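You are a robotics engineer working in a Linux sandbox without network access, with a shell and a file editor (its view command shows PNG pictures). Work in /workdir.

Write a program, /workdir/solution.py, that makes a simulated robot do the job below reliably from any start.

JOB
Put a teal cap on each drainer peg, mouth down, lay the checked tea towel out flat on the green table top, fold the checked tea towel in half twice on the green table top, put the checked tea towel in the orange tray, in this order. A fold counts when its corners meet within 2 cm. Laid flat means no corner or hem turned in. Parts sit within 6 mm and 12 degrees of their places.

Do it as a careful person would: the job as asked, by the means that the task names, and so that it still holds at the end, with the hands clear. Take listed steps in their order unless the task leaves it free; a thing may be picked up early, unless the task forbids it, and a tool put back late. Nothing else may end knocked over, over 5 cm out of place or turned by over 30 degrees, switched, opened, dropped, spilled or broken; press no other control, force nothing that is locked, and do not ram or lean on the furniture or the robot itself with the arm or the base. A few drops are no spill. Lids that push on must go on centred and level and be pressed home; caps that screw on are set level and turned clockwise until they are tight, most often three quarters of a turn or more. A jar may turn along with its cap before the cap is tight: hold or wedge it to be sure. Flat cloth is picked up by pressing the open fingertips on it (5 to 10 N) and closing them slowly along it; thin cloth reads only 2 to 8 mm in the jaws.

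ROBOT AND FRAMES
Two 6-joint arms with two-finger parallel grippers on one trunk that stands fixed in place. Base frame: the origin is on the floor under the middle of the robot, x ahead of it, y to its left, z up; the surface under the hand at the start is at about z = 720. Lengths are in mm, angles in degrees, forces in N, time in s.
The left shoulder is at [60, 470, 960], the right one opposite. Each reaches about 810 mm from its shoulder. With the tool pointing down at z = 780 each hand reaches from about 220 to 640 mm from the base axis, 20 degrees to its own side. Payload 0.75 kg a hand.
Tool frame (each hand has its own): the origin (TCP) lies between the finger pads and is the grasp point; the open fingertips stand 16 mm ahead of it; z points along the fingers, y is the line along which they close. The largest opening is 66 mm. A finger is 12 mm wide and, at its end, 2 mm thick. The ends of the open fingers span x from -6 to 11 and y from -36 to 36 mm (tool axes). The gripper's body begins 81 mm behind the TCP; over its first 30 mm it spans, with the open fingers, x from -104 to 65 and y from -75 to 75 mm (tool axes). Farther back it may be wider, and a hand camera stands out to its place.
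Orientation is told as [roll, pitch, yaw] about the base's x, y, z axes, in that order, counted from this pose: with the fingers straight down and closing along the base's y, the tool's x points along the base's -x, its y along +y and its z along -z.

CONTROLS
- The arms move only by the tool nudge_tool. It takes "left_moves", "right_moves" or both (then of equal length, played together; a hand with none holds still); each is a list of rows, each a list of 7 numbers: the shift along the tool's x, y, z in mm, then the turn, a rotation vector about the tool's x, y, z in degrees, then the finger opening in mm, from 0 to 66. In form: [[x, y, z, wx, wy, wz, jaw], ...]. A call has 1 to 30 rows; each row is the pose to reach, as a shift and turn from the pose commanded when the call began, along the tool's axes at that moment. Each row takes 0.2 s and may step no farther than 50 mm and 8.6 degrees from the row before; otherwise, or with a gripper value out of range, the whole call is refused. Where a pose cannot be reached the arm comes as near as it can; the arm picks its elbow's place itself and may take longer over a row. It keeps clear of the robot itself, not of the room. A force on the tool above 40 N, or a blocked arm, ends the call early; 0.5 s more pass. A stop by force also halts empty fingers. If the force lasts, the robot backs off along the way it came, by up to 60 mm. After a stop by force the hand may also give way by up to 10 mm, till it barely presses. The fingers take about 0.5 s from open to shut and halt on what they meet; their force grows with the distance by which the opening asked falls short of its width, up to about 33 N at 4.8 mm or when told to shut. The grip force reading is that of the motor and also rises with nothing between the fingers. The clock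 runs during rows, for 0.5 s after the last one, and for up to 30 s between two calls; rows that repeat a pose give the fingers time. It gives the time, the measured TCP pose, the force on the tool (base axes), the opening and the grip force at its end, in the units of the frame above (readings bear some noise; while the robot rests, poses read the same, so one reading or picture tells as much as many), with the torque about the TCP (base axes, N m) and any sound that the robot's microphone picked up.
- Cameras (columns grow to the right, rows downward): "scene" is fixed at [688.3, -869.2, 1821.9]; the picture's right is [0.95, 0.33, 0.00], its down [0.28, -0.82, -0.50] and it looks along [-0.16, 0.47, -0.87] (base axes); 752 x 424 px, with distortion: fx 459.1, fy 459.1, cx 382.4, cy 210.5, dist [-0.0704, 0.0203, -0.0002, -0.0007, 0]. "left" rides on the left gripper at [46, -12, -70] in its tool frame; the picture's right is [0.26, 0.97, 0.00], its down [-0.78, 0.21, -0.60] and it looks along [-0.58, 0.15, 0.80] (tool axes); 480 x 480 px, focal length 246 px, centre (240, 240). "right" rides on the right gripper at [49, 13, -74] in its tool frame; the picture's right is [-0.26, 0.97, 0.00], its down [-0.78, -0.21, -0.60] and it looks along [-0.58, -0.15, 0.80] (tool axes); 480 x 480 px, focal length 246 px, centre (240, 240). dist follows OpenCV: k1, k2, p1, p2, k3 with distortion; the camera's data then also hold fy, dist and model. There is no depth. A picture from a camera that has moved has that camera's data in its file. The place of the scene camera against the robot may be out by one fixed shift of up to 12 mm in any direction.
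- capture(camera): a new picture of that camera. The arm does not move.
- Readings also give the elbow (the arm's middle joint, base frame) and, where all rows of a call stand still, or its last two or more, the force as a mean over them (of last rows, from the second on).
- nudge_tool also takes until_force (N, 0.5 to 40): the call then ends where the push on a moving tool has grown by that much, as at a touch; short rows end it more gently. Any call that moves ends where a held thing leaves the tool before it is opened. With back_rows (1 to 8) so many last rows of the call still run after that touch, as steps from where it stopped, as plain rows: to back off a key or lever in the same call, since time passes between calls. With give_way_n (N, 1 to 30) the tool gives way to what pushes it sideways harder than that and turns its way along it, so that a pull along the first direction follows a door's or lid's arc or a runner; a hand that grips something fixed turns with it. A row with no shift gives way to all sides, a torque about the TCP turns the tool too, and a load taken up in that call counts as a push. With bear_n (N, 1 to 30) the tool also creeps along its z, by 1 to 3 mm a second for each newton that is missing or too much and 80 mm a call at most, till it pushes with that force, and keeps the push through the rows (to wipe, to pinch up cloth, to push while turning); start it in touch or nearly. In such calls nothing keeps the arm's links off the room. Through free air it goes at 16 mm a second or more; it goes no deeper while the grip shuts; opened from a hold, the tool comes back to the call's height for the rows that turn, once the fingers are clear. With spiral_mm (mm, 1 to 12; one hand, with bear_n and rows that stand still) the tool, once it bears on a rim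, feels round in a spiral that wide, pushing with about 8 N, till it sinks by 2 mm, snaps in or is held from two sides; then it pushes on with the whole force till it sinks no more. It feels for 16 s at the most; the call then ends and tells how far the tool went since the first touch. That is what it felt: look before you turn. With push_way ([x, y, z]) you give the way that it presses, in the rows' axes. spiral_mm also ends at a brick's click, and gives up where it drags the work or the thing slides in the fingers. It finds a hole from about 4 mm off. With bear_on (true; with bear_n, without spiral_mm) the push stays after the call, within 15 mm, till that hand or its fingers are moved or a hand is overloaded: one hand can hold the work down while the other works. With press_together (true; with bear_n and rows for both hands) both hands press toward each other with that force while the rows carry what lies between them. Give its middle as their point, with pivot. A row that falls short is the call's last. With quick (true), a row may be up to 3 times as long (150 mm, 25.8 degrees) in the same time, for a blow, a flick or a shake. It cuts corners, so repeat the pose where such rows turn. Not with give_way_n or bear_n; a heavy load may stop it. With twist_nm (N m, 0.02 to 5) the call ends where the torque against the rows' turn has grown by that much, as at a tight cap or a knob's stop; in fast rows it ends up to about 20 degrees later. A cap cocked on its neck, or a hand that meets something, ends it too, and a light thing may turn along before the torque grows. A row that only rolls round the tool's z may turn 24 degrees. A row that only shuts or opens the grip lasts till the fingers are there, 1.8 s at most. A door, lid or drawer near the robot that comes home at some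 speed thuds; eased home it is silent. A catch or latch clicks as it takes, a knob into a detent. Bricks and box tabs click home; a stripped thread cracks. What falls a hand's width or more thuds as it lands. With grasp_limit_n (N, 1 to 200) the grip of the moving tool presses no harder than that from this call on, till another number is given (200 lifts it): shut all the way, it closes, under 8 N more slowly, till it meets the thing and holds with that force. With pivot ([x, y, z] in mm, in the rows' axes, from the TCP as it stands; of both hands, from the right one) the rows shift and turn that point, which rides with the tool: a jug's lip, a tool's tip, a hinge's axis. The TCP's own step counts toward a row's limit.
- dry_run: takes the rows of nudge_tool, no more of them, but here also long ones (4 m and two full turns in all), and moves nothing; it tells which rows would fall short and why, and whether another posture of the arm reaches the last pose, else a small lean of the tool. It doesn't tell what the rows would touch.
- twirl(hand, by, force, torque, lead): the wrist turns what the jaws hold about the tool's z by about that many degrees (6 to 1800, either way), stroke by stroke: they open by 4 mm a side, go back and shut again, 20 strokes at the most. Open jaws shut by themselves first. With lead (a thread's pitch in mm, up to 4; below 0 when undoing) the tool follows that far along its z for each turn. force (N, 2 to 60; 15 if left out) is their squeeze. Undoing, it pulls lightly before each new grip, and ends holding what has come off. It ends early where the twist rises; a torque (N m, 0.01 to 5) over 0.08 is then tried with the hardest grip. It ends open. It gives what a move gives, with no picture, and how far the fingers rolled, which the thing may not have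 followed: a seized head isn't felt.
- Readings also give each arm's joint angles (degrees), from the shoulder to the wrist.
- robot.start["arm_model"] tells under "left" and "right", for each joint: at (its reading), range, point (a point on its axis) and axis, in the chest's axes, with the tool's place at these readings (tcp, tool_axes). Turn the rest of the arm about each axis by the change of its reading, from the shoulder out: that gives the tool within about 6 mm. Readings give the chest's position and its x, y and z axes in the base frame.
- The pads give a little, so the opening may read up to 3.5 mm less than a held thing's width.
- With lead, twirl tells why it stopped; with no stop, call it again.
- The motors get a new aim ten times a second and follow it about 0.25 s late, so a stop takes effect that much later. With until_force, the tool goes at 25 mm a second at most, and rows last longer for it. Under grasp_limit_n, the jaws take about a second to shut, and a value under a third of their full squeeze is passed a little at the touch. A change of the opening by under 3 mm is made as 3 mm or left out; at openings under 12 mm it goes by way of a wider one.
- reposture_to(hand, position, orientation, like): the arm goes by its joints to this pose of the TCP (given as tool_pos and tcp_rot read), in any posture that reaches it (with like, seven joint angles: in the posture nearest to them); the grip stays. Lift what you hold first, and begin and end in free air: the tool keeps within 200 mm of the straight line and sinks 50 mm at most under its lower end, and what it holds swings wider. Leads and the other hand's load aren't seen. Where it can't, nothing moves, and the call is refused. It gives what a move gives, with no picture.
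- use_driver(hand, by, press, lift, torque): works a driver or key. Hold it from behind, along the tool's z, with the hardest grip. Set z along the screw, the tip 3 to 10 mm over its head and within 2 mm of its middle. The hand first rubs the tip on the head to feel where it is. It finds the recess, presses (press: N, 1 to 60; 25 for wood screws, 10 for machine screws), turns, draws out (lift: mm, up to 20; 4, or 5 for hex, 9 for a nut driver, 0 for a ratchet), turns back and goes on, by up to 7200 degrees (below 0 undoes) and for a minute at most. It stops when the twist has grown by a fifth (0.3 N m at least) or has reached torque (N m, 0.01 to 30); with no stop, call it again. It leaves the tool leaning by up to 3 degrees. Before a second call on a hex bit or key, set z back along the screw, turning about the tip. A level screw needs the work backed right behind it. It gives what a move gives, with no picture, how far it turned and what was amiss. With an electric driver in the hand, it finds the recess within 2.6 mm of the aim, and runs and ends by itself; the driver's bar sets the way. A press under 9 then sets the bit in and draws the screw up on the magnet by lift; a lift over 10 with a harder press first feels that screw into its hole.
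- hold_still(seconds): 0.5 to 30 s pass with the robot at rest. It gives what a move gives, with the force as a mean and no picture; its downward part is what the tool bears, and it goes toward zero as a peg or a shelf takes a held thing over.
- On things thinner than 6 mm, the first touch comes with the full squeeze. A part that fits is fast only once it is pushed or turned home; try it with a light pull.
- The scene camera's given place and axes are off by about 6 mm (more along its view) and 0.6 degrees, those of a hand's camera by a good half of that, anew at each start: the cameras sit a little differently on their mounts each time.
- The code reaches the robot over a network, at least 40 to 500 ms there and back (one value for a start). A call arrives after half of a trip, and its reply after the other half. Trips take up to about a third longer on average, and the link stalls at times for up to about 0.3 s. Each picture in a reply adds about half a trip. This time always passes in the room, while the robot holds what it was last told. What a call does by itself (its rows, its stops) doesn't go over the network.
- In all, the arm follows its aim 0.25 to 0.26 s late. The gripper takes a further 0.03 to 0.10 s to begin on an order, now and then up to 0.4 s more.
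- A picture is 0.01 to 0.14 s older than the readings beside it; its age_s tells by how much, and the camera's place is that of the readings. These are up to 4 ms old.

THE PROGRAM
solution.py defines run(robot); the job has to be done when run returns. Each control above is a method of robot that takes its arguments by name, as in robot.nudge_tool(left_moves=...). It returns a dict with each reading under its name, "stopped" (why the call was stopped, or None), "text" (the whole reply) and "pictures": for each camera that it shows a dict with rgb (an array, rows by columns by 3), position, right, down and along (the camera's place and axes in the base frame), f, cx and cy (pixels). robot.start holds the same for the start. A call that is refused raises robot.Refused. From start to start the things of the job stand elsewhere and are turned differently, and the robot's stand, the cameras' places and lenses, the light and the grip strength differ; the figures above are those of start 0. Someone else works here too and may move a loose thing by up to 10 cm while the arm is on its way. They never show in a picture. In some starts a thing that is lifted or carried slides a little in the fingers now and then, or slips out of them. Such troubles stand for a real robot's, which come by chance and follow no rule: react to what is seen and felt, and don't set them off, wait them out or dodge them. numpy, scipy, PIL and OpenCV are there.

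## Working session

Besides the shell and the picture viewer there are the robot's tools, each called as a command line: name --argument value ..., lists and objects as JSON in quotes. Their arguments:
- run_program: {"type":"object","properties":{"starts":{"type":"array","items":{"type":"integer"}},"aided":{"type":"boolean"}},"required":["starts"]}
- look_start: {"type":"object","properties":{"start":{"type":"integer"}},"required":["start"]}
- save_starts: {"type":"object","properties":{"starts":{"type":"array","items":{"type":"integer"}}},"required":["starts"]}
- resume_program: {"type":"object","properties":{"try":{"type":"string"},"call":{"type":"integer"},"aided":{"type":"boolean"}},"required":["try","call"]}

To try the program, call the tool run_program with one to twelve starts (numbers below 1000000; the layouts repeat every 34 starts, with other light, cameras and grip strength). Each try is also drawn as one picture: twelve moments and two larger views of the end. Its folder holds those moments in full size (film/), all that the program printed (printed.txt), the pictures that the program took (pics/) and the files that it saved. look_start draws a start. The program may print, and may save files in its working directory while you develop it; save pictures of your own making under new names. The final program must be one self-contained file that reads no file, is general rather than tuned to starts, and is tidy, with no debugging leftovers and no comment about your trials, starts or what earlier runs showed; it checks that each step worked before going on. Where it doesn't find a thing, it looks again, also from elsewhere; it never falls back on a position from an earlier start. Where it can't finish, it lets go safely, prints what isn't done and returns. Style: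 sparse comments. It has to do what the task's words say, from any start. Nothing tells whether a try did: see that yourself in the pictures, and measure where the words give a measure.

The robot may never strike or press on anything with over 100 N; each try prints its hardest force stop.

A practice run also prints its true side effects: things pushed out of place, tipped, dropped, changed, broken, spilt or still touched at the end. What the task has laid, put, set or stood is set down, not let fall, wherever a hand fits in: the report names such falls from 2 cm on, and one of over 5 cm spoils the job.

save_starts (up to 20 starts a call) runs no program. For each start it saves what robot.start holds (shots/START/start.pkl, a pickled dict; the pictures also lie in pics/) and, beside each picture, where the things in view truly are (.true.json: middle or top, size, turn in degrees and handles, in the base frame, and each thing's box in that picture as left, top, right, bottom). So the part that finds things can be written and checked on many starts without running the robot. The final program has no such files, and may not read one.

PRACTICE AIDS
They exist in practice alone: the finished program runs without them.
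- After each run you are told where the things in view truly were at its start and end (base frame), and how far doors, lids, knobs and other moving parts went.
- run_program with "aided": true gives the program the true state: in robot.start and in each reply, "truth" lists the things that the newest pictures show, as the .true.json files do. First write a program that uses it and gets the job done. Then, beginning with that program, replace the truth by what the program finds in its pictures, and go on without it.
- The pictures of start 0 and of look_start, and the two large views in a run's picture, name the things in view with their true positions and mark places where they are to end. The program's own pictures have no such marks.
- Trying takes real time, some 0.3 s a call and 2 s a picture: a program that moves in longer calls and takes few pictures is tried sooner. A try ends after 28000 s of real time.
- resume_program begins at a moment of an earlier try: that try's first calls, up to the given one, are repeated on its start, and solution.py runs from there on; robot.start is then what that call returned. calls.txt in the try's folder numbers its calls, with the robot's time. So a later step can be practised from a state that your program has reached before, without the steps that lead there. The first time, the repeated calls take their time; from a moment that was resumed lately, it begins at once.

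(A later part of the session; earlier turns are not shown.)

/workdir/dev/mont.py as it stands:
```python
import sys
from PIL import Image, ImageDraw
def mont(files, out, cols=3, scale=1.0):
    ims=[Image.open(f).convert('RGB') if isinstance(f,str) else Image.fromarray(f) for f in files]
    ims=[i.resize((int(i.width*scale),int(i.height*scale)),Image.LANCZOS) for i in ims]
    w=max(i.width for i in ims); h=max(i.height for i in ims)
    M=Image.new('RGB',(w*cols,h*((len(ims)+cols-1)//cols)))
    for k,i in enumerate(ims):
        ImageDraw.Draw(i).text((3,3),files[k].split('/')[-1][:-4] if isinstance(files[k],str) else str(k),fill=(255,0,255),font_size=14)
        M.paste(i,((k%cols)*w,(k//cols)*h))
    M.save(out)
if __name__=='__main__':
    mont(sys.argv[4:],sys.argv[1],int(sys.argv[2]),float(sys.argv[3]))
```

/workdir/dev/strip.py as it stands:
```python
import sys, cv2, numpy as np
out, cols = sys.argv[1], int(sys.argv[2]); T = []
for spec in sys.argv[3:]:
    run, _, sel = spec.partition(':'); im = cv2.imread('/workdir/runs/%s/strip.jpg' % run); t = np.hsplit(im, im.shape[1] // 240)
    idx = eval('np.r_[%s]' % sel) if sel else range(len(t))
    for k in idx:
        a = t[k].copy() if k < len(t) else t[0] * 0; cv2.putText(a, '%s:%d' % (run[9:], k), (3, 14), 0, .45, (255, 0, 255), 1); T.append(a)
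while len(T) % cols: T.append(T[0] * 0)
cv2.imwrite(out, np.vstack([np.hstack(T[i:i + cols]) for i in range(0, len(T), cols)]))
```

View /workdir/v/m.png

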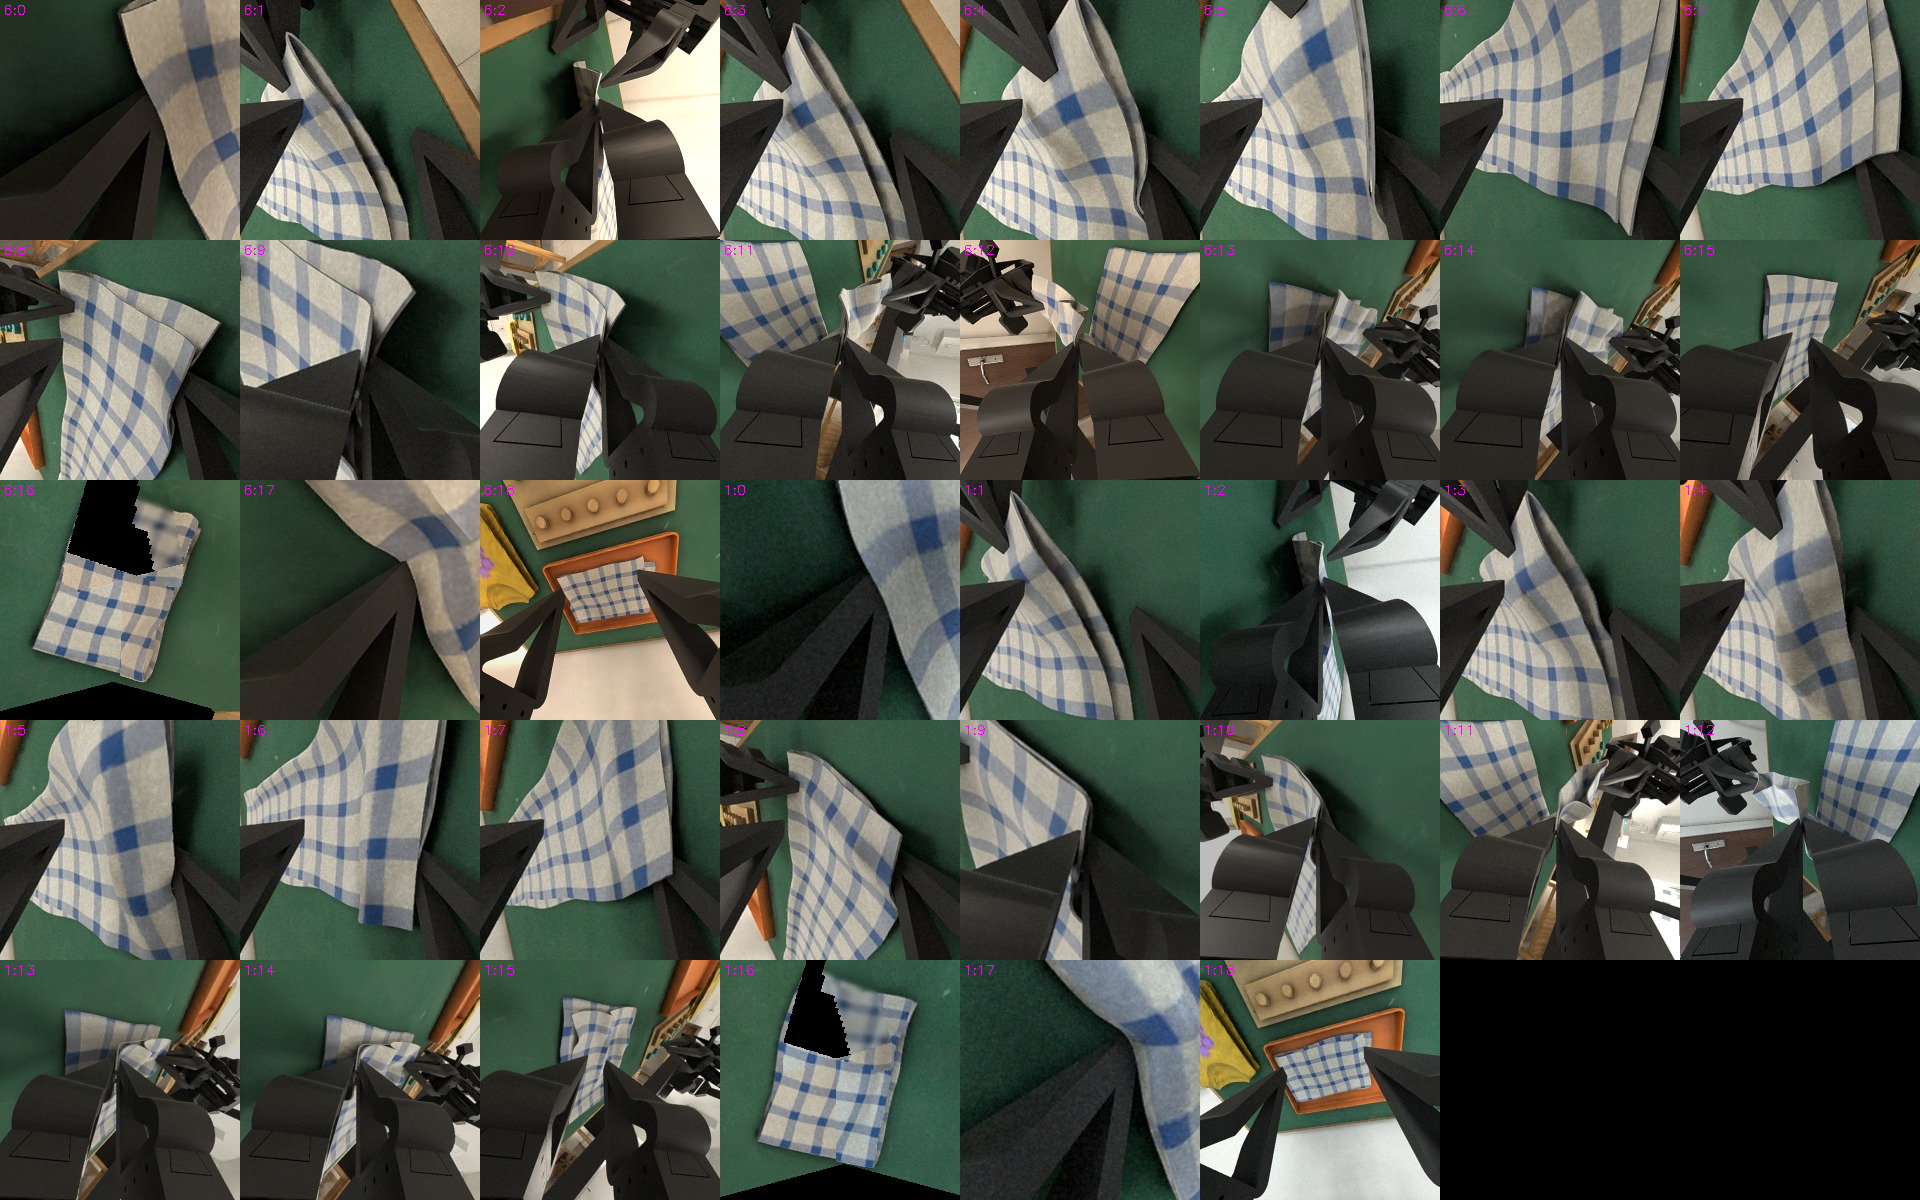

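```bash
cd /workdir; cat dev/prof.py dev/ld.py; for s in 1 2 3 4 5 6 7 8 9 10 11 15; do echo -n "$s: "; grep -h "TRY\|crease \|alpha\|raised\|traced\| one " runs/040_start$s/log.txt | sed 's/, /,/g; s/  */ /g' | tr '\n' '|'; echo; done
```

```text
import sys; sys.path.insert(0,'/workdir/dev')
from ld import *
m=module('core.py'); run=sys.argv[1]; r,H,rig=rig_of(m,run); V={n:v for n,v,t in views_of(m,r,H,rig)}
Q=np.array(eval(sys.argv[2]),float); u=m.heading(float(sys.argv[3])); n=m.across(u); a0=float(sys.argv[4]); T=[]
for call in sys.argv[5:]:
    v=V[int(call)]; cs,zs=np.arange(-20,190,.3),np.arange(90,-10,-.3)
    P=m.at_height(Q+a0*u+(cs[None,:,None]-152)*n+0*zs[:,None,None],720+zs[:,None]+0*cs)
    uv=v.project(P).astype(np.float32); im=cv2.remap(v.rgb,uv[...,0],uv[...,1],cv2.INTER_CUBIC)
    im=np.clip(im*(230/np.percentile(im,98)),0,255).astype(np.uint8)[...,::-1].copy()
    for c in range(0,181,20): x=int((c+20)/.3); cv2.line(im,(x,0),(x,999),(0,200,255),1); cv2.putText(im,str(c),(x+2,12),0,.4,(0,0,255),1)
    for z in range(0,81,20): y=int((90-z)/.3); cv2.line(im,(0,y),(999,y),(0,200,255),1); cv2.putText(im,str(z),(2,y-2),0,.4,(0,0,255),1)
    T.append(im)
cv2.imwrite('/workdir/v/m.png',np.hstack(T))
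"""offline: rebuild the rig from a try's record"""
import sys, os, pickle, importlib.util, numpy as np, cv2
sys.path.insert(0, '/workdir/dev')
from mont import mont
def module(*parts):
    src = ''.join(open('/workdir/dev/' + p).read() for p in parts)
    m = type(sys)('m'); exec(compile(src, 'parts', 'exec'), m.__dict__); return m
def load_rec(p):
    f = open('/workdir/runs/%s/rec.pkl' % p, 'rb'); R = []
    while True:
        try: R.append(pickle.load(f))
        except EOFError: return R
class Replay:
    def __init__(s, R): s.R = R; s.n = 0; s.start = R[0][2]
    def __getattr__(s, name):
        def call(**kw):
            s.n += 1; assert s.R[s.n][0] == name, (s.n, name, s.R[s.n][0]); return s.R[s.n][2]
        return call
def rig_of(m, run):
    r = Replay(load_rec(run)); H = m.Hands(r); rig = m.Rig(r, H); rig.survey(); return r, H, rig
def views_of(m, r, H, rig):
    """all later pictures: (call, view, truth)"""
    out = []
    while r.n + 1 < len(r.R):
        name, kw, q = r.R[r.n + 1]
        if name == 'capture': v = rig.look(kw['camera']); out.append((r.n, v, q.get('truth')))
        else:
            r.n += 1
            if 'left_width' in q:
                for a in H.arms.values(): a.read(q)
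    return out
1:  TRY [334,174] near [1,3] bend [5,-154] [15,1] z [1 3]| crease [30,-5] 2.2| alpha 42 from [285,99]| raised [[-10,-12],[4,-10]] z [1 4] tip [1,-98] 66.0| traced [[25,-13],[10,-13]] z [23 27] tip [29,-42] 66.0| one [[34,-15],[18,-13]] z [28 35] tip [29,-27] 3.1|
2:  TRY [318,157] near [4,3] bend [4,-156] [15,1] z [1 3]| crease [30,-5] 2.0| alpha 34 from [275,76]| raised [[-12,-7],[1,-7]] z [1 3] tip [-1,-101] 66.0| traced [[8,-8],[8,-11]] z [22 23] tip [28,-41] 66.0| one [[9,-8],[12,-12]] z [28 32] tip [28,-24] 2.4|
3:  TRY [314,114] near [1,1] bend [19,-157] [14,0] z [1 3]| crease [30,0] 2.2| alpha 28 from [286,26]| raised [[-7,-14],[10,-25]] z [1 3] tip [6,-105] 65.9| traced [[51,29],[48,-4]] z [ 1 12] tip [34,-29] 65.9| one [[39,26],[37,-7]] z [1 6] tip [28,-23] 0.0|
4:  TRY [325,169] near [2,2] bend [2,-153] [14,0] z [1 3]| crease [30,-4] 2.0| alpha 39 from [276,89]| raised [[-9,-2],[3,-3]] z [1 3] tip [-2,-101] 66.0| traced [[42,-9],[19,-10]] z [20 41] tip [28,-43] 66.0| one [[40,-11],[21,-6]] z [27 37] tip [30,-26] 3.5|
5:  TRY [333,172] near [-3,1] bend [5,-159] [12,0] z [1 3]| crease [30,-3] 2.2| alpha 41 from [284,95]| raised [[-11,-22],[2,-23]] z [1 3] tip [1,-98] 66.0| traced [[43,-13],[15,-16]] z [16 29] tip [29,-42] 66.0| one [[42,-18],[12,-17]] z [24 31] tip [29,-28] 3.3|
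6:  TRY [331,173] near [0,1] bend [4,-151] [12,2] z [1 3]| crease [30,-5] 2.3| alpha 42 from [278,94]| raised [[-8,-6],[4,-3]] z [1 3] tip [-1,-102] 65.5| traced [[-5,-9],[7,-11]] z [14 20] tip [28,-40] 65.5| one [[-2,-7],[12,-11]] z [22 31] tip [30,-24] 2.7|
7:  TRY [327,172] near [-3,1] bend [7,-150] [15,3] z [1 3]| crease [30,-5] 2.1| alpha 42 from [283,107]| raised [[-4,-3],[10,-3]] z [1 3] tip [1,-86] 66.0| traced [[31,-5],[18,-8]] z [23 27] tip [29,-40] 66.0| one [[37,-8],[23,-8]] z [29 33] tip [28,-24] 2.7|
8:  TRY [337,179] near [-4,-1] bend [1,-155] [14,-1] z [1 3]| crease [30,-4] 2.6| alpha 43 from [284,104]| raised [[-7,-5],[7,-17]] z [1 3] tip [3,-93] 65.8| traced [[-2,-8],[8,-19]] z [19 16] tip [28,-41] 65.8| one [[2,-7],[13,-17]] z [27 23] tip [29,-23] 2.3|
9:  TRY [325,166] near [-1,1] bend [7,-155] [13,1] z [1 3]| crease [30,-4] 8.5| alpha 39 from [279,87]| raised [[-4,1],[7,-11]] z [1 3] tip [-4,-102] 66.0| traced [[48,5],[11,-17]] z [ 4 15] tip [28,-40] 66.0| one [[8,3],[14,-16]] z [ 6 24] tip [30,-22] 1.6|
10:  TRY [320,156] near [-1,2] bend [4,-153] [10,1] z [1 3]| crease [30,-4] 2.2| alpha 35 from [277,78]| raised [[-5,-6],[5,-8]] z [1 3] tip [-4,-99] 65.8| traced [[29,-7],[13,-11]] z [25 25] tip [29,-42] 65.8| one [[31,-10],[14,-12]] z [27 29] tip [27,-26] 2.4|
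11:  TRY [336,180] near [2,3] bend [6,-158] [12,-1] z [1 3]| crease [30,-2] 2.2| alpha 43 from [285,102]| raised [[-6,3],[1,-14]] z [1 3] tip [1,-101] 65.9| traced [[37,13],[7,-14]] z [ 3 17] tip [24,-43] 65.9| one [[23,13],[8,-17]] z [ 1 28] tip [25,-28] 1.8|
15:  TRY [317,150] near [0,3] bend [12,-158] [13,1] z [1 3]| crease [30,-2] 2.4| alpha 35 from [275,66]| raised [[-6,-12],[6,-23]] z [1 4] tip [10,-99] 65.9| traced [[3,-2],[36,-13]] z [1 2] tip [28,-41] 65.9| one [[-6,-6],[6,-17]] z [1 4] tip [27,-21] 0.0|
```

```bash
cd /workdir; python3 dev/strip.py v/m.png 8 040_start3:0:6,8,9 040_start9:0:6,8,9 040_start11:0:6,8,9 040_start15:0:6,8,9 040_start8:0:6,8,9 && echo ok
```

```text
ok
```

View /workdir/v/m.png

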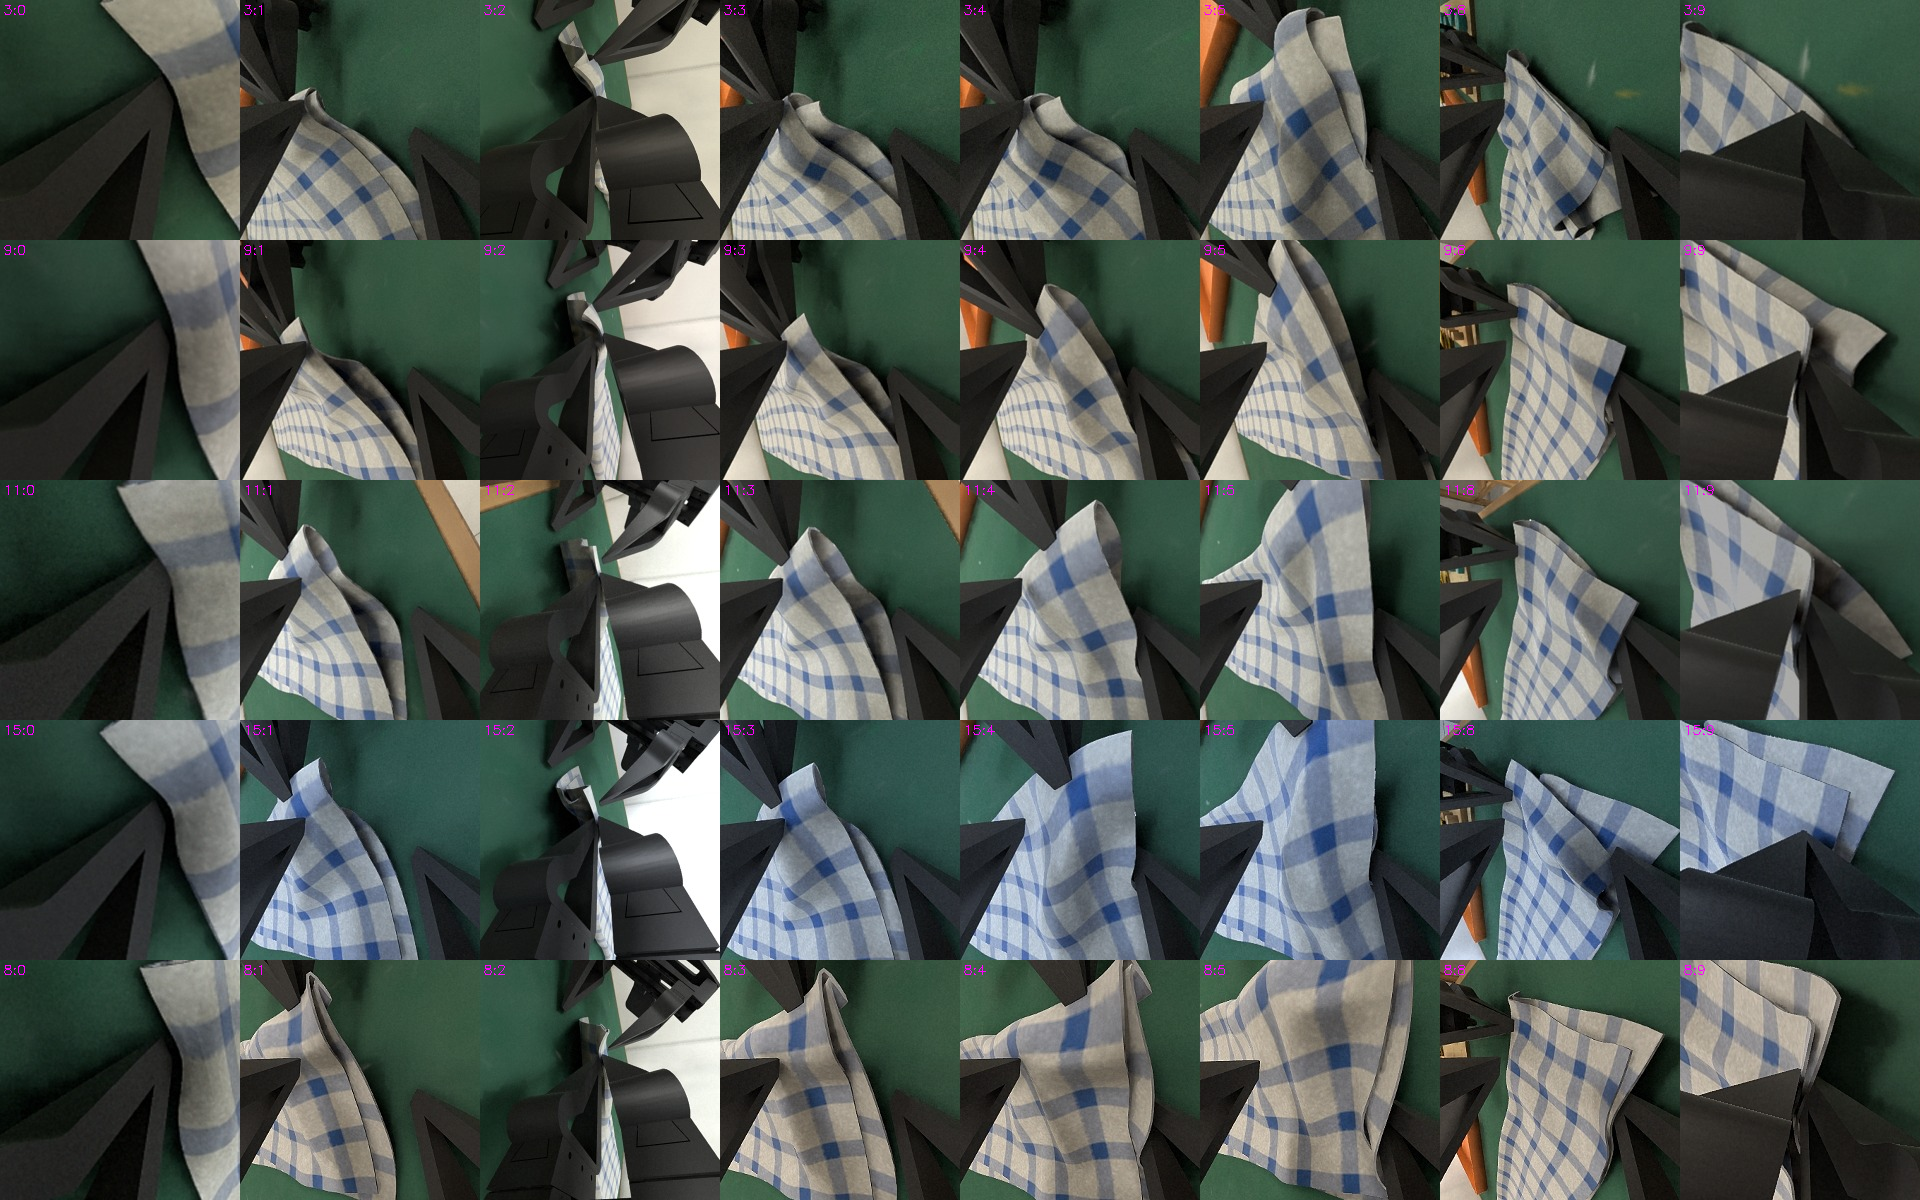

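```bash
cd /workdir; for s in 1 2 4 5 6 7 10 3 8 9 11 15; do echo -n "$s: "; grep -h "floor right\|hover right\|clamp right" runs/040_start$s/log.txt | head -3 | sed 's/, /,/g; s/  */ /g; s/right//' | tr '\n' '|'; echo; done; python3 dev/pics.py ls 040_start6 040_start3 | cut -c1-400; python3 dev/strip.py v/m.png 6 040_start1:0 040_start2:0 040_start4:0 040_start5:0 040_start6:0 040_start7:0 040_start10:0 040_start3:0 040_start8:0 040_start9:0 040_start11:0 040_start15:0
```

```text
1:  floor  [[1,2,2,9,43.4]]| hover  [[1,2,6,4],[1,1,1,3],[0,1,0,5],[1,2,0,6]]| clamp  [[0,-1,-1,0,2.2]]|
2:  floor  [[0,0,3,21,43.2]]| hover  [[-1,3,6,3],[1,2,2,5],[0,1,0,4],[1,1,0,5]]| clamp  [[-3,1,0,0,2.0]]|
4:  floor  [[-2,1,0,11,43.7]]| hover  [[1,-1,5,3],[0,0,2,4],[0,1,0,4],[0,0,0,5]]| clamp  [[-1,0,0,0,2.0]]|
5:  floor  [[0,-1,-1,8,43.9]]| hover  [[0,2,5,4],[1,1,1,4],[0,1,0,5],[0,2,0,4]]| clamp  [[0,0,0,0,2.2]]|
6:  floor  [[1,1,1,11,43.7]]| hover  [[0,2,6,4],[1,2,1,4],[1,2,0,5],[1,2,0,4]]| clamp  [[1,2,1,0,2.3]]|
7:  floor  [[3,1,3,10,43.8]]| hover  [[2,1,5,4],[1,2,1,4],[1,2,1,4],[2,2,0,5]]| clamp  [[1,1,1,0,2.1]]|
10:  floor  [[2,1,2,10,43.4]]| hover  [[2,1,5,4],[0,2,1,4],[2,1,1,4],[1,1,0,4]]| clamp  [[2,-1,1,1,2.2]]|
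3:  floor  [[0,1,1,8,43.2]]| hover  [[2,1,4,4],[1,1,1,3],[1,0,1,4],[0,2,1,4]]| clamp  [[1,2,4,3,2.2]]|
8:  floor  [[-1,2,3,14,43.5]]| hover  [[2,2,7,5],[1,2,2,4],[1,3,0,4],[1,2,0,4]]| clamp  [[0,2,2,0,2.6]]|
9:  floor  [[0,1,1,9,43.4]]| hover  [[1,1,4,4],[1,1,2,4],[1,1,1,5],[1,1,0,4]]| clamp  [[0,1,1,0,8.5]]|
11:  floor  [[-1,1,1,6,43.6]]| hover  [[0,2,6,4],[-1,2,0,4],[1,2,1,4],[0,2,1,6]]| clamp  [[0,0,0,0,2.2]]|
15:  floor  [[1,0,0,6,43.5]]| hover  [[0,2,4,4],[1,3,2,4],[0,2,0,4],[0,2,0,4]]| clamp  [[1,2,3,1,2.4]]|
040_start6 22s 23l 24r 26s 27l 28r 35s 36l 37r 39s 40l 41r 47s 48l 49r 51s 52l 53r 61s 62l 63r 65s 66l 67r 69s 70l 71r 83s 84l 85r 87s 88l 89r 96s 97l 98r 100s 101l 102r 104s 105l 106r 108s 109l 110r 112l 113r 114r 124r 134l 135r 137l 139l 141l 143l 145l 147l 150l 152l 155l 156r 158l 162l 165l 169s 170l 171r 173s 174l 175r 182s 183l 184r 186s 187l 188r 190s 191l 192r 203r 211r
040_start3 22s 23l 24r 26s 27l 28r 36s 37l 38r 40s 41l 42r 44s 45l 46r 56s 57l 58r 60s 61l 62r 69s 70l 71r 73s 74l 75r 82s 83l 84r 86s 87l 88r 95s 96l 97r 99s 100l 101r 103s 104l 105r 107s 108l 109r 111l 112r 113r 123r 133l 134r 136l 138l 140l 142l 144l 146l 149l 151l
```

View /workdir/v/m.png

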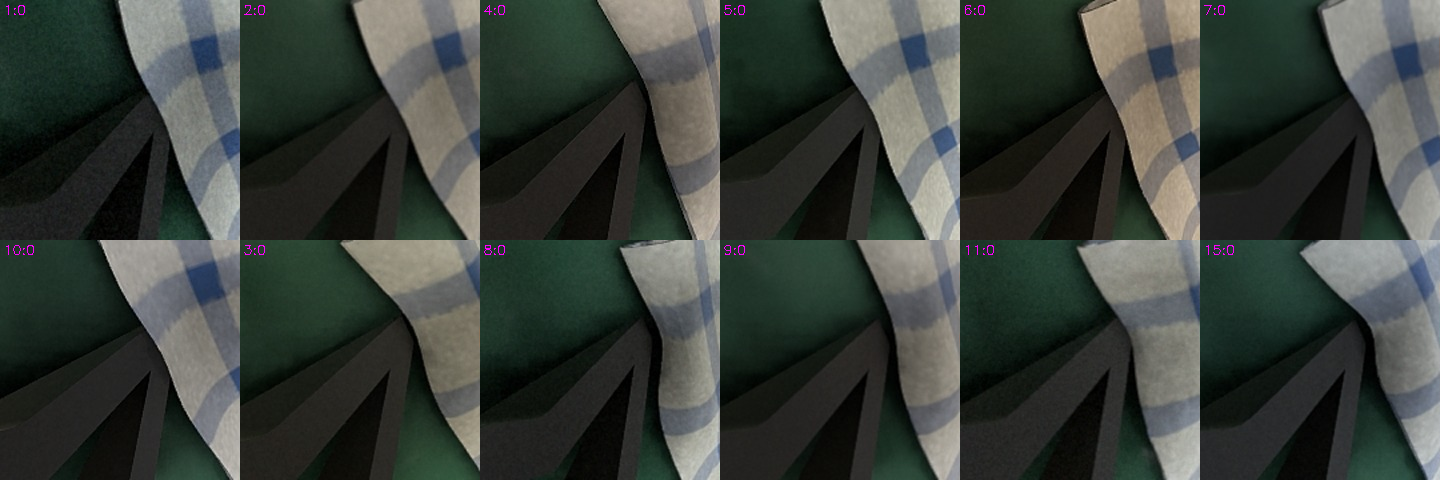

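```bash
cd /workdir; for s in 1 2 4 5 6 7 8 10; do echo "$s: "; grep -h "span\|  far \|  pre \| down \|LAID\|END\|inspect at\|clamp right" runs/040_start$s/log.txt | tail -n +2 | sed 's/, /,/g; s/  */ /g; s/open.*top/top/' | cut -c1-150; done
```

```text
1: 
 span 118
 far [nan nan] err [nan nan] guess err [-13,-2] end [nan nan]
 pre [[-26,-18],[-21,-10],[-15,-4],[0,0]] [44 47 1 1] turn -1 fine [-2,3] was [0,0]
 down [[-28,-17],[-24,-8],[-15,-4],[0,0]] [26 29 1 1] [[0,0,-1,2,3.1],[1,0,1,4,2.2]]
 LAID [[-15,-9],[-11,-1],[-15,-4],[0,0]] [7 4 1 1] [[-2,2,-6,-5,14.9],[-3,-2,-9,-6,15.2]]
157 inspect at [548,92,3] [[11,0,-2],[0,2,1],[-6,-4,4],[-4,2,-2]] top 23 max 18
170 inspect at [464,182,3] [[0,10,-2],[-3,0,1],[3,-6,3],[-1,-4,-2]] top 22 max 17
 clamp right [[0,1,1,0,4.0]]
END 359.6 at [483,-266,8] [[1,12,-1],[-1,-2,0],[-2,-10,3],[1,0,-3]] top 22 max 22
2: 
 span 122
 far [nan nan] err [nan nan] guess err [-9,-5] end [nan nan]
 pre [[-9,-10],[-21,-8],[-14,-2],[0,0]] [49 47 1 1] turn -2 fine [1,1] was [0,0]
 down [[-7,-10],[-19,-8],[-14,-2],[0,0]] [30 28 1 1] [[0,0,0,3,2.4],[2,5,4,3,2.0]]
 LAID [[-7,1],[-13,0],[-14,-2],[0,0]] [4 4 1 1] [[0,1,-4,4,14.8],[-3,-1,-8,-6,15.2]]
146 inspect at [551,98,2] [[8,-2,-2],[-4,2,2],[2,1,2],[-6,0,-2]] top 26 max 14
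159 inspect at [460,186,3] [[3,8,-1],[-3,-4,1],[-2,2,2],[1,-6,-2]] top 26 max 14
 clamp right [[0,3,3,0,4.0]]
END 289.4 at [474,-262,7] [[2,9,0],[0,-4,1],[-4,-6,2],[2,1,-2]] top 31 max 17
4: 
 span 117
 far [nan nan] err [nan nan] guess err [-13,1] end [nan nan]
 pre [[-42,-15],[-32,-4],[-13,-2],[0,0]] [45 49 1 1] turn -2 fine [0,-3] was [0,0]
 down [[-43,-19],[-32,-7],[-13,-2],[0,0]] [28 33 1 1] [[-1,-2,1,4,3.6],[-1,1,0,2,2.0]]
 LAID [[-6,8],[-19,11],[-13,3],[0,5]] [14 3 1 1] [[2,7,-9,0,15.1],[-1,-3,-10,-4,14.9]]
167 inspect at [550,97,5] [[8,-5,-4],[-8,7,-2],[4,0,9],[-4,-2,-4]] top 26 max 20
180 inspect at [465,182,5] [[5,8,-3],[-7,-7,-2],[-2,2,9],[3,-4,-4]] top 31 max 19
 clamp right [[-1,2,2,0,2.0]]
END 385.0 at [500,-248,9] [[8,16,-4],[-1,-2,-1],[-12,-15,10],[5,1,-4]] top 34 max 39
5: 
 span 119
 far [nan nan] err [nan nan] guess err [-10,-2] end [nan nan]
 pre [[-35,-21],[-13,-11],[-13,-3],[0,0]] [40 41 1 1] turn -1 fine [-3,-1] was [0,1]
 down [[-36,-24],[-13,-15],[-14,-3],[-2,-1]] [21 22 1 1] [[-1,0,-2,-4,3.4],[0,-1,0,3,2.1]]
 LAID [[-11,-10],[-5,-9],[-13,-3],[-1,0]] [22 3 1 1] [[-2,3,-4,-6,14.7],[-5,0,-9,-5,14.6]]
152 inspect at [550,86,7] [[8,2,-6],[1,-4,-4],[-5,-2,15],[-4,4,-6]] top 30 max 25
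165 inspect at [532,134,7] [[0,6,-6],[4,0,-3],[2,-2,14],[-6,-4,-6]] top 51 max 22
 clamp right [[1,-1,1,0,3.3]]
END 387.3 at [524,-312,12] [[-2,10,-4],[3,2,-4],[0,-12,14],[0,0,-6]] top 26 max 29
6: 
 span 116
 far [557,96] err [-1,-4] guess err [-5,-17] end [nan nan]
 pre [[6,-16],[-16,-10],[-13,-1],[0,0]] [43 44 1 1] turn -1 fine [-3,-2] was [-1,-4]
 down [[5,-15],[-18,-10],[-13,-1],[0,0]] [25 25 1 1] [[-1,0,0,5,2.3],[1,0,1,4,2.0]]
 LAID [[0,0],[-10,-1],[-13,-1],[0,0]] [4 4 1 1] [[-2,1,-6,-5,14.8],[-1,-1,-8,-7,15.2]]
171 inspect at [556,100,2] [[6,-2,-2],[-4,1,2],[6,-2,2],[-6,2,-2]] top 30 max 13
184 inspect at [529,134,2] [[4,4,-2],[-3,-4,2],[2,6,2],[-4,-7,-2]] top 35 max 15
192 inspect at [529,134,2] [[4,4,-2],[-3,-4,2],[2,6,2],[-4,-7,-2]] top 35 max 15
 clamp right [[0,1,1,0,2.3]]
END 369.9 at [549,-300,6] [[6,14,-2],[4,2,2],[-14,-16,2],[3,-1,-2]] top 35 max 36
7: 
 span 114
 far [nan nan] err [nan nan] guess err [-19,-10] end [nan nan]
 pre [[-28,-12],[-23,-6],[-13,-3],[0,0]] [44 46 1 1] turn 0 fine [-5,2] was [0,0]
 down [[-31,-12],[-26,-6],[-15,-4],[-2,-1]] [25 28 1 1] [[-1,0,-2,-2,3.3],[3,3,5,3,2.1]]
 LAID [[-14,-2],[-14,3],[-14,-3],[0,0]] [7 4 1 1] [[1,1,-1,-4,15.0],[-2,-2,-9,-5,15.0]]
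155 inspect at [555,95,3] [[10,-3,-2],[-2,5,1],[-4,0,4],[-4,-1,-2]] top 32 max 16
168 inspect at [465,180,3] [[4,10,-2],[-5,-2,1],[-1,-5,3],[1,-4,-2]] top 30 max 17
 clamp right [[-1,3,2,0,4.2]]
END 341.8 at [475,-264,7] [[5,13,-1],[-4,-4,1],[-6,-10,3],[4,2,-2]] top 22 max 26
8: 
 span 119
 far [nan nan] err [nan nan] guess err [-12,-11] end [nan nan]
 pre [[8,-10],[-7,-15],[-12,1],[0,0]] [44 35 1 1] turn -3 fine [-9,4] was [0,0]
 down [[3,-6],[-13,-13],[-12,1],[-1,0]] [27 18 1 1] [[0,-1,-1,6,2.3],[0,2,1,3,2.3]]
 LAID [[2,0],[-10,-12],[-13,2],[-2,1]] [2 4 1 1] [[-1,2,-7,2,14.5],[-2,-2,-9,-6,14.8]]
137 inspect at [554,93,2] [[5,2,-1],[-8,-7,2],[8,-1,0],[-5,7,-1]] top 29 max 17
150 inspect at [472,189,2] [[-2,5,-2],[9,-6,2],[-2,8,2],[-5,-6,-2]] top 29 max 18
 clamp right [[1,2,3,0,3.5]]
END 330.1 at [474,-263,7] [[-2,5,0],[10,-1,1],[-6,-4,2],[-2,0,-2]] top 34 max 17
10: 
 span 115
 far [nan nan] err [nan nan] guess err [-9,-13] end [nan nan]
 pre [[-21,-11],[-12,-9],[-15,-4],[0,0]] [45 43 1 1] turn -2 fine [-2,0] was [0,0]
 down [[-24,-14],[-14,-11],[-15,-4],[0,-1]] [26 25 1 1] [[0,0,-2,-3,2.5],[0,0,0,3,2.1]]
 LAID [[-14,0],[-9,-2],[-15,-4],[1,-1]] [6 4 1 1] [[-2,2,-8,-5,15.1],[-3,-1,-9,-6,15.0]]
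146 inspect at [540,105,3] [[10,-2,-2],[0,0,1],[-4,3,3],[-6,0,-2]] top 34 max 16
159 inspect at [525,138,3] [[6,8,-2],[0,0,1],[-6,-2,3],[1,-8,-2]] top 53 max 17
 clamp right [[-2,-1,-2,-1,7.5]]
END 283.4 at [523,-314,8] [[3,12,0],[-1,-2,0],[-5,-8,2],[4,-2,-2]] top 21 max 22
```

```bash
cd /workdir; python3 dev/pics.py v/m.png 4 480 0,0,480,480 040_start6:152,155,156,158,162,165 040_start8:-4~-2 2>&1 | tail -1; python3 dev/pics.py ls 040_start8 | cut -c300-600
```

```text
(no output)
```

View /workdir/v/m.png

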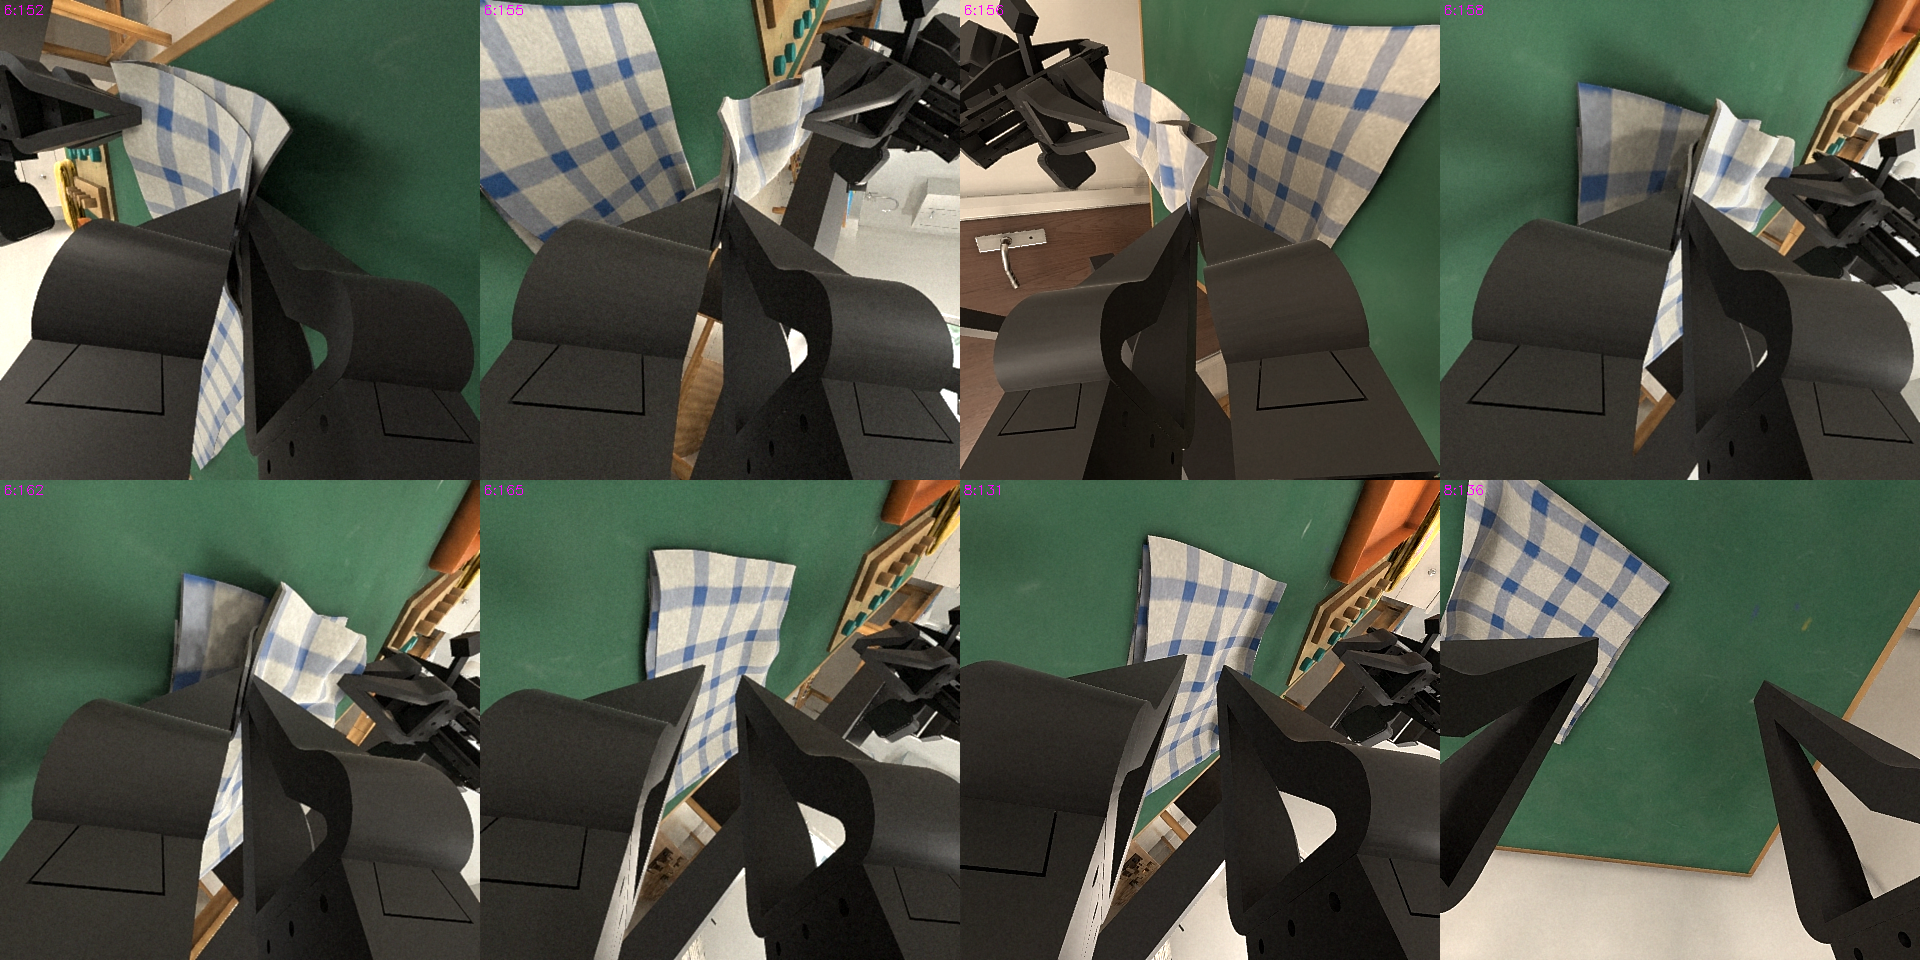

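```bash
cd /workdir; for s in 5 6 10 4; do echo "$s: "; sed -n '/LAID/,$p' runs/040_start$s/log.txt | sed 's/, /,/g; s/  */ /g' | cut -c1-260; done; grep -h '!!' runs/040_start*/log.txt | sed 's/^ *!! [0-9]* //; s/[0-9.]\+/N/g' | cut -c1-170 | sort | uniq -c; cat runs/040_start6/calls.txt | sed -n '168,192p' | cut -c1-100
```

```text
5: 
 LAID [[-11,-10],[-5,-9],[-13,-3],[-1,0]] [22 3 1 1] [[-2,3,-4,-6,14.7],[-5,0,-9,-5,14.6]]
152 inspect at [550,86,7] [[8,2,-6],[1,-4,-4],[-5,-2,15],[-4,4,-6]] open 0.26 top 30 max 25
165 inspect at [532,134,7] [[0,6,-6],[4,0,-3],[2,-2,14],[-6,-4,-6]] open 0.22 top 51 max 22
 floor right [[0,0,0,6,49.6]]
 hover right [[4,-1,7,4],[1,0,2,5],[1,-1,2,5],[0,-1,1,6]]
 clamp right [[1,-1,1,0,3.3]]
END 387.3 at [524,-312,12] [[-2,10,-4],[3,2,-4],[0,-12,14],[0,0,-6]] open 0.26 top 26 max 29
6: 
 LAID [[0,0],[-10,-1],[-13,-1],[0,0]] [4 4 1 1] [[-2,1,-6,-5,14.8],[-1,-1,-8,-7,15.2]]
171 inspect at [556,100,2] [[6,-2,-2],[-4,1,2],[6,-2,2],[-6,2,-2]] open 0.27 top 30 max 13
184 inspect at [529,134,2] [[4,4,-2],[-3,-4,2],[2,6,2],[-4,-7,-2]] open 0.23 top 35 max 15
192 inspect at [529,134,2] [[4,4,-2],[-3,-4,2],[2,6,2],[-4,-7,-2]] open 0.23 top 35 max 15
 floor right [[0,1,1,9,49.1]]
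 hover right [[2,1,8,4],[1,1,3,5],[1,1,1,6],[1,0,1,6]]
 clamp right [[0,1,1,0,2.3]]
END 369.9 at [549,-300,6] [[6,14,-2],[4,2,2],[-14,-16,2],[3,-1,-2]] open 0.27 top 35 max 36
10: 
 LAID [[-14,0],[-9,-2],[-15,-4],[1,-1]] [6 4 1 1] [[-2,2,-8,-5,15.1],[-3,-1,-9,-6,15.0]]
146 inspect at [540,105,3] [[10,-2,-2],[0,0,1],[-4,3,3],[-6,0,-2]] open 0.27 top 34 max 16
159 inspect at [525,138,3] [[6,8,-2],[0,0,1],[-6,-2,3],[1,-8,-2]] open 0.24 top 53 max 17
 floor right [[-1,0,1,7,49.8]]
 f 166 calls 1 z 750 miss [-3.0,-1.6,-8.7] Fz -6.7
 hover right [[1,1,5,4],[1,1,2,4],[0,0,1,5],[0,-1,-1,4]]
 clamp right [[-2,-1,-2,-1,7.5]]
END 283.4 at [523,-314,8] [[3,12,0],[-1,-2,0],[-5,-8,2],[4,-2,-2]] open 0.27 top 21 max 22
4: 
 LAID [[-6,8],[-19,11],[-13,3],[0,5]] [14 3 1 1] [[2,7,-9,0,15.1],[-1,-3,-10,-4,14.9]]
167 inspect at [550,97,5] [[8,-5,-4],[-8,7,-2],[4,0,9],[-4,-2,-4]] open 0.27 top 26 max 20
180 inspect at [465,182,5] [[5,8,-3],[-7,-7,-2],[-2,2,9],[3,-4,-4]] open 0.26 top 31 max 19
 floor right [[0,1,1,7,49.8]]
 f 187 calls 1 z 750 miss [-3.2,-0.3,-8.8] Fz -7.9
 hover right [[2,-1,9,5],[1,0,2,4],[2,0,1,5],[1,1,1,6]]
 clamp right [[-1,2,2,0,2.0]]
END 385.0 at [500,-248,9] [[8,16,-4],[-1,-2,-1],[-12,-15,10],[5,1,-4]] open 0.28 top 34 max 39
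      1 nudge_tool ['stopped in row N (left hand): the held thing left the tool; the commanded pose is now the measured one']
      2 nudge_tool ['stopped in row N (right hand): the held thing left the tool; the commanded pose is now the measured one']
168 289.1 s nudge_tool
169 289.3 s capture
170 289.6 s capture
171 290.0 s capture
172 295.0 s nudge_tool
173 295.2 s capture
174 295.6 s capture
175 295.9 s capture
176 298.5 s nudge_tool
177 300.9 s nudge_tool
178 307.9 s nudge_tool
179 308.8 s nudge_tool
180 310.7 s nudge_tool
181 314.1 s nudge_tool
182 314.3 s capture
183 314.7 s capture
184 315.0 s capture
185 317.5 s nudge_tool
186 317.7 s capture
187 318.0 s capture
188 318.4 s capture
189 321.7 s nudge_tool
190 321.9 s capture
191 322.3 s capture
192 322.6 s capture
```

```bash
cd /workdir; python3 - <<'EOF'
import cv2, numpy as np
T=[]
for r,c in (('5','152'),('5','165'),('10','146'),('10','159'),('6','171'),('6','184'),('2','146'),('2','159')):
    im=cv2.imread('runs/040_start%s/c%s.jpg'%(r,c))[30:330,210:510]; cv2.putText(im,r+':'+c,(3,14),0,.5,(255,0,255),1); T.append(im)
cv2.imwrite('v/m.png',np.vstack([np.hstack(T[:4]),np.hstack(T[4:])]))
EOF
ls runs/040_start10/film | head -20
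```

```text
00_0s.png
01_24s.png
02_36s.png
03_57s.png
04_74s.png
05_101s.png
06_118s.png
07_135s.png
08_173s.png
09_219s.png
10_237s.png
11_283s.png
```

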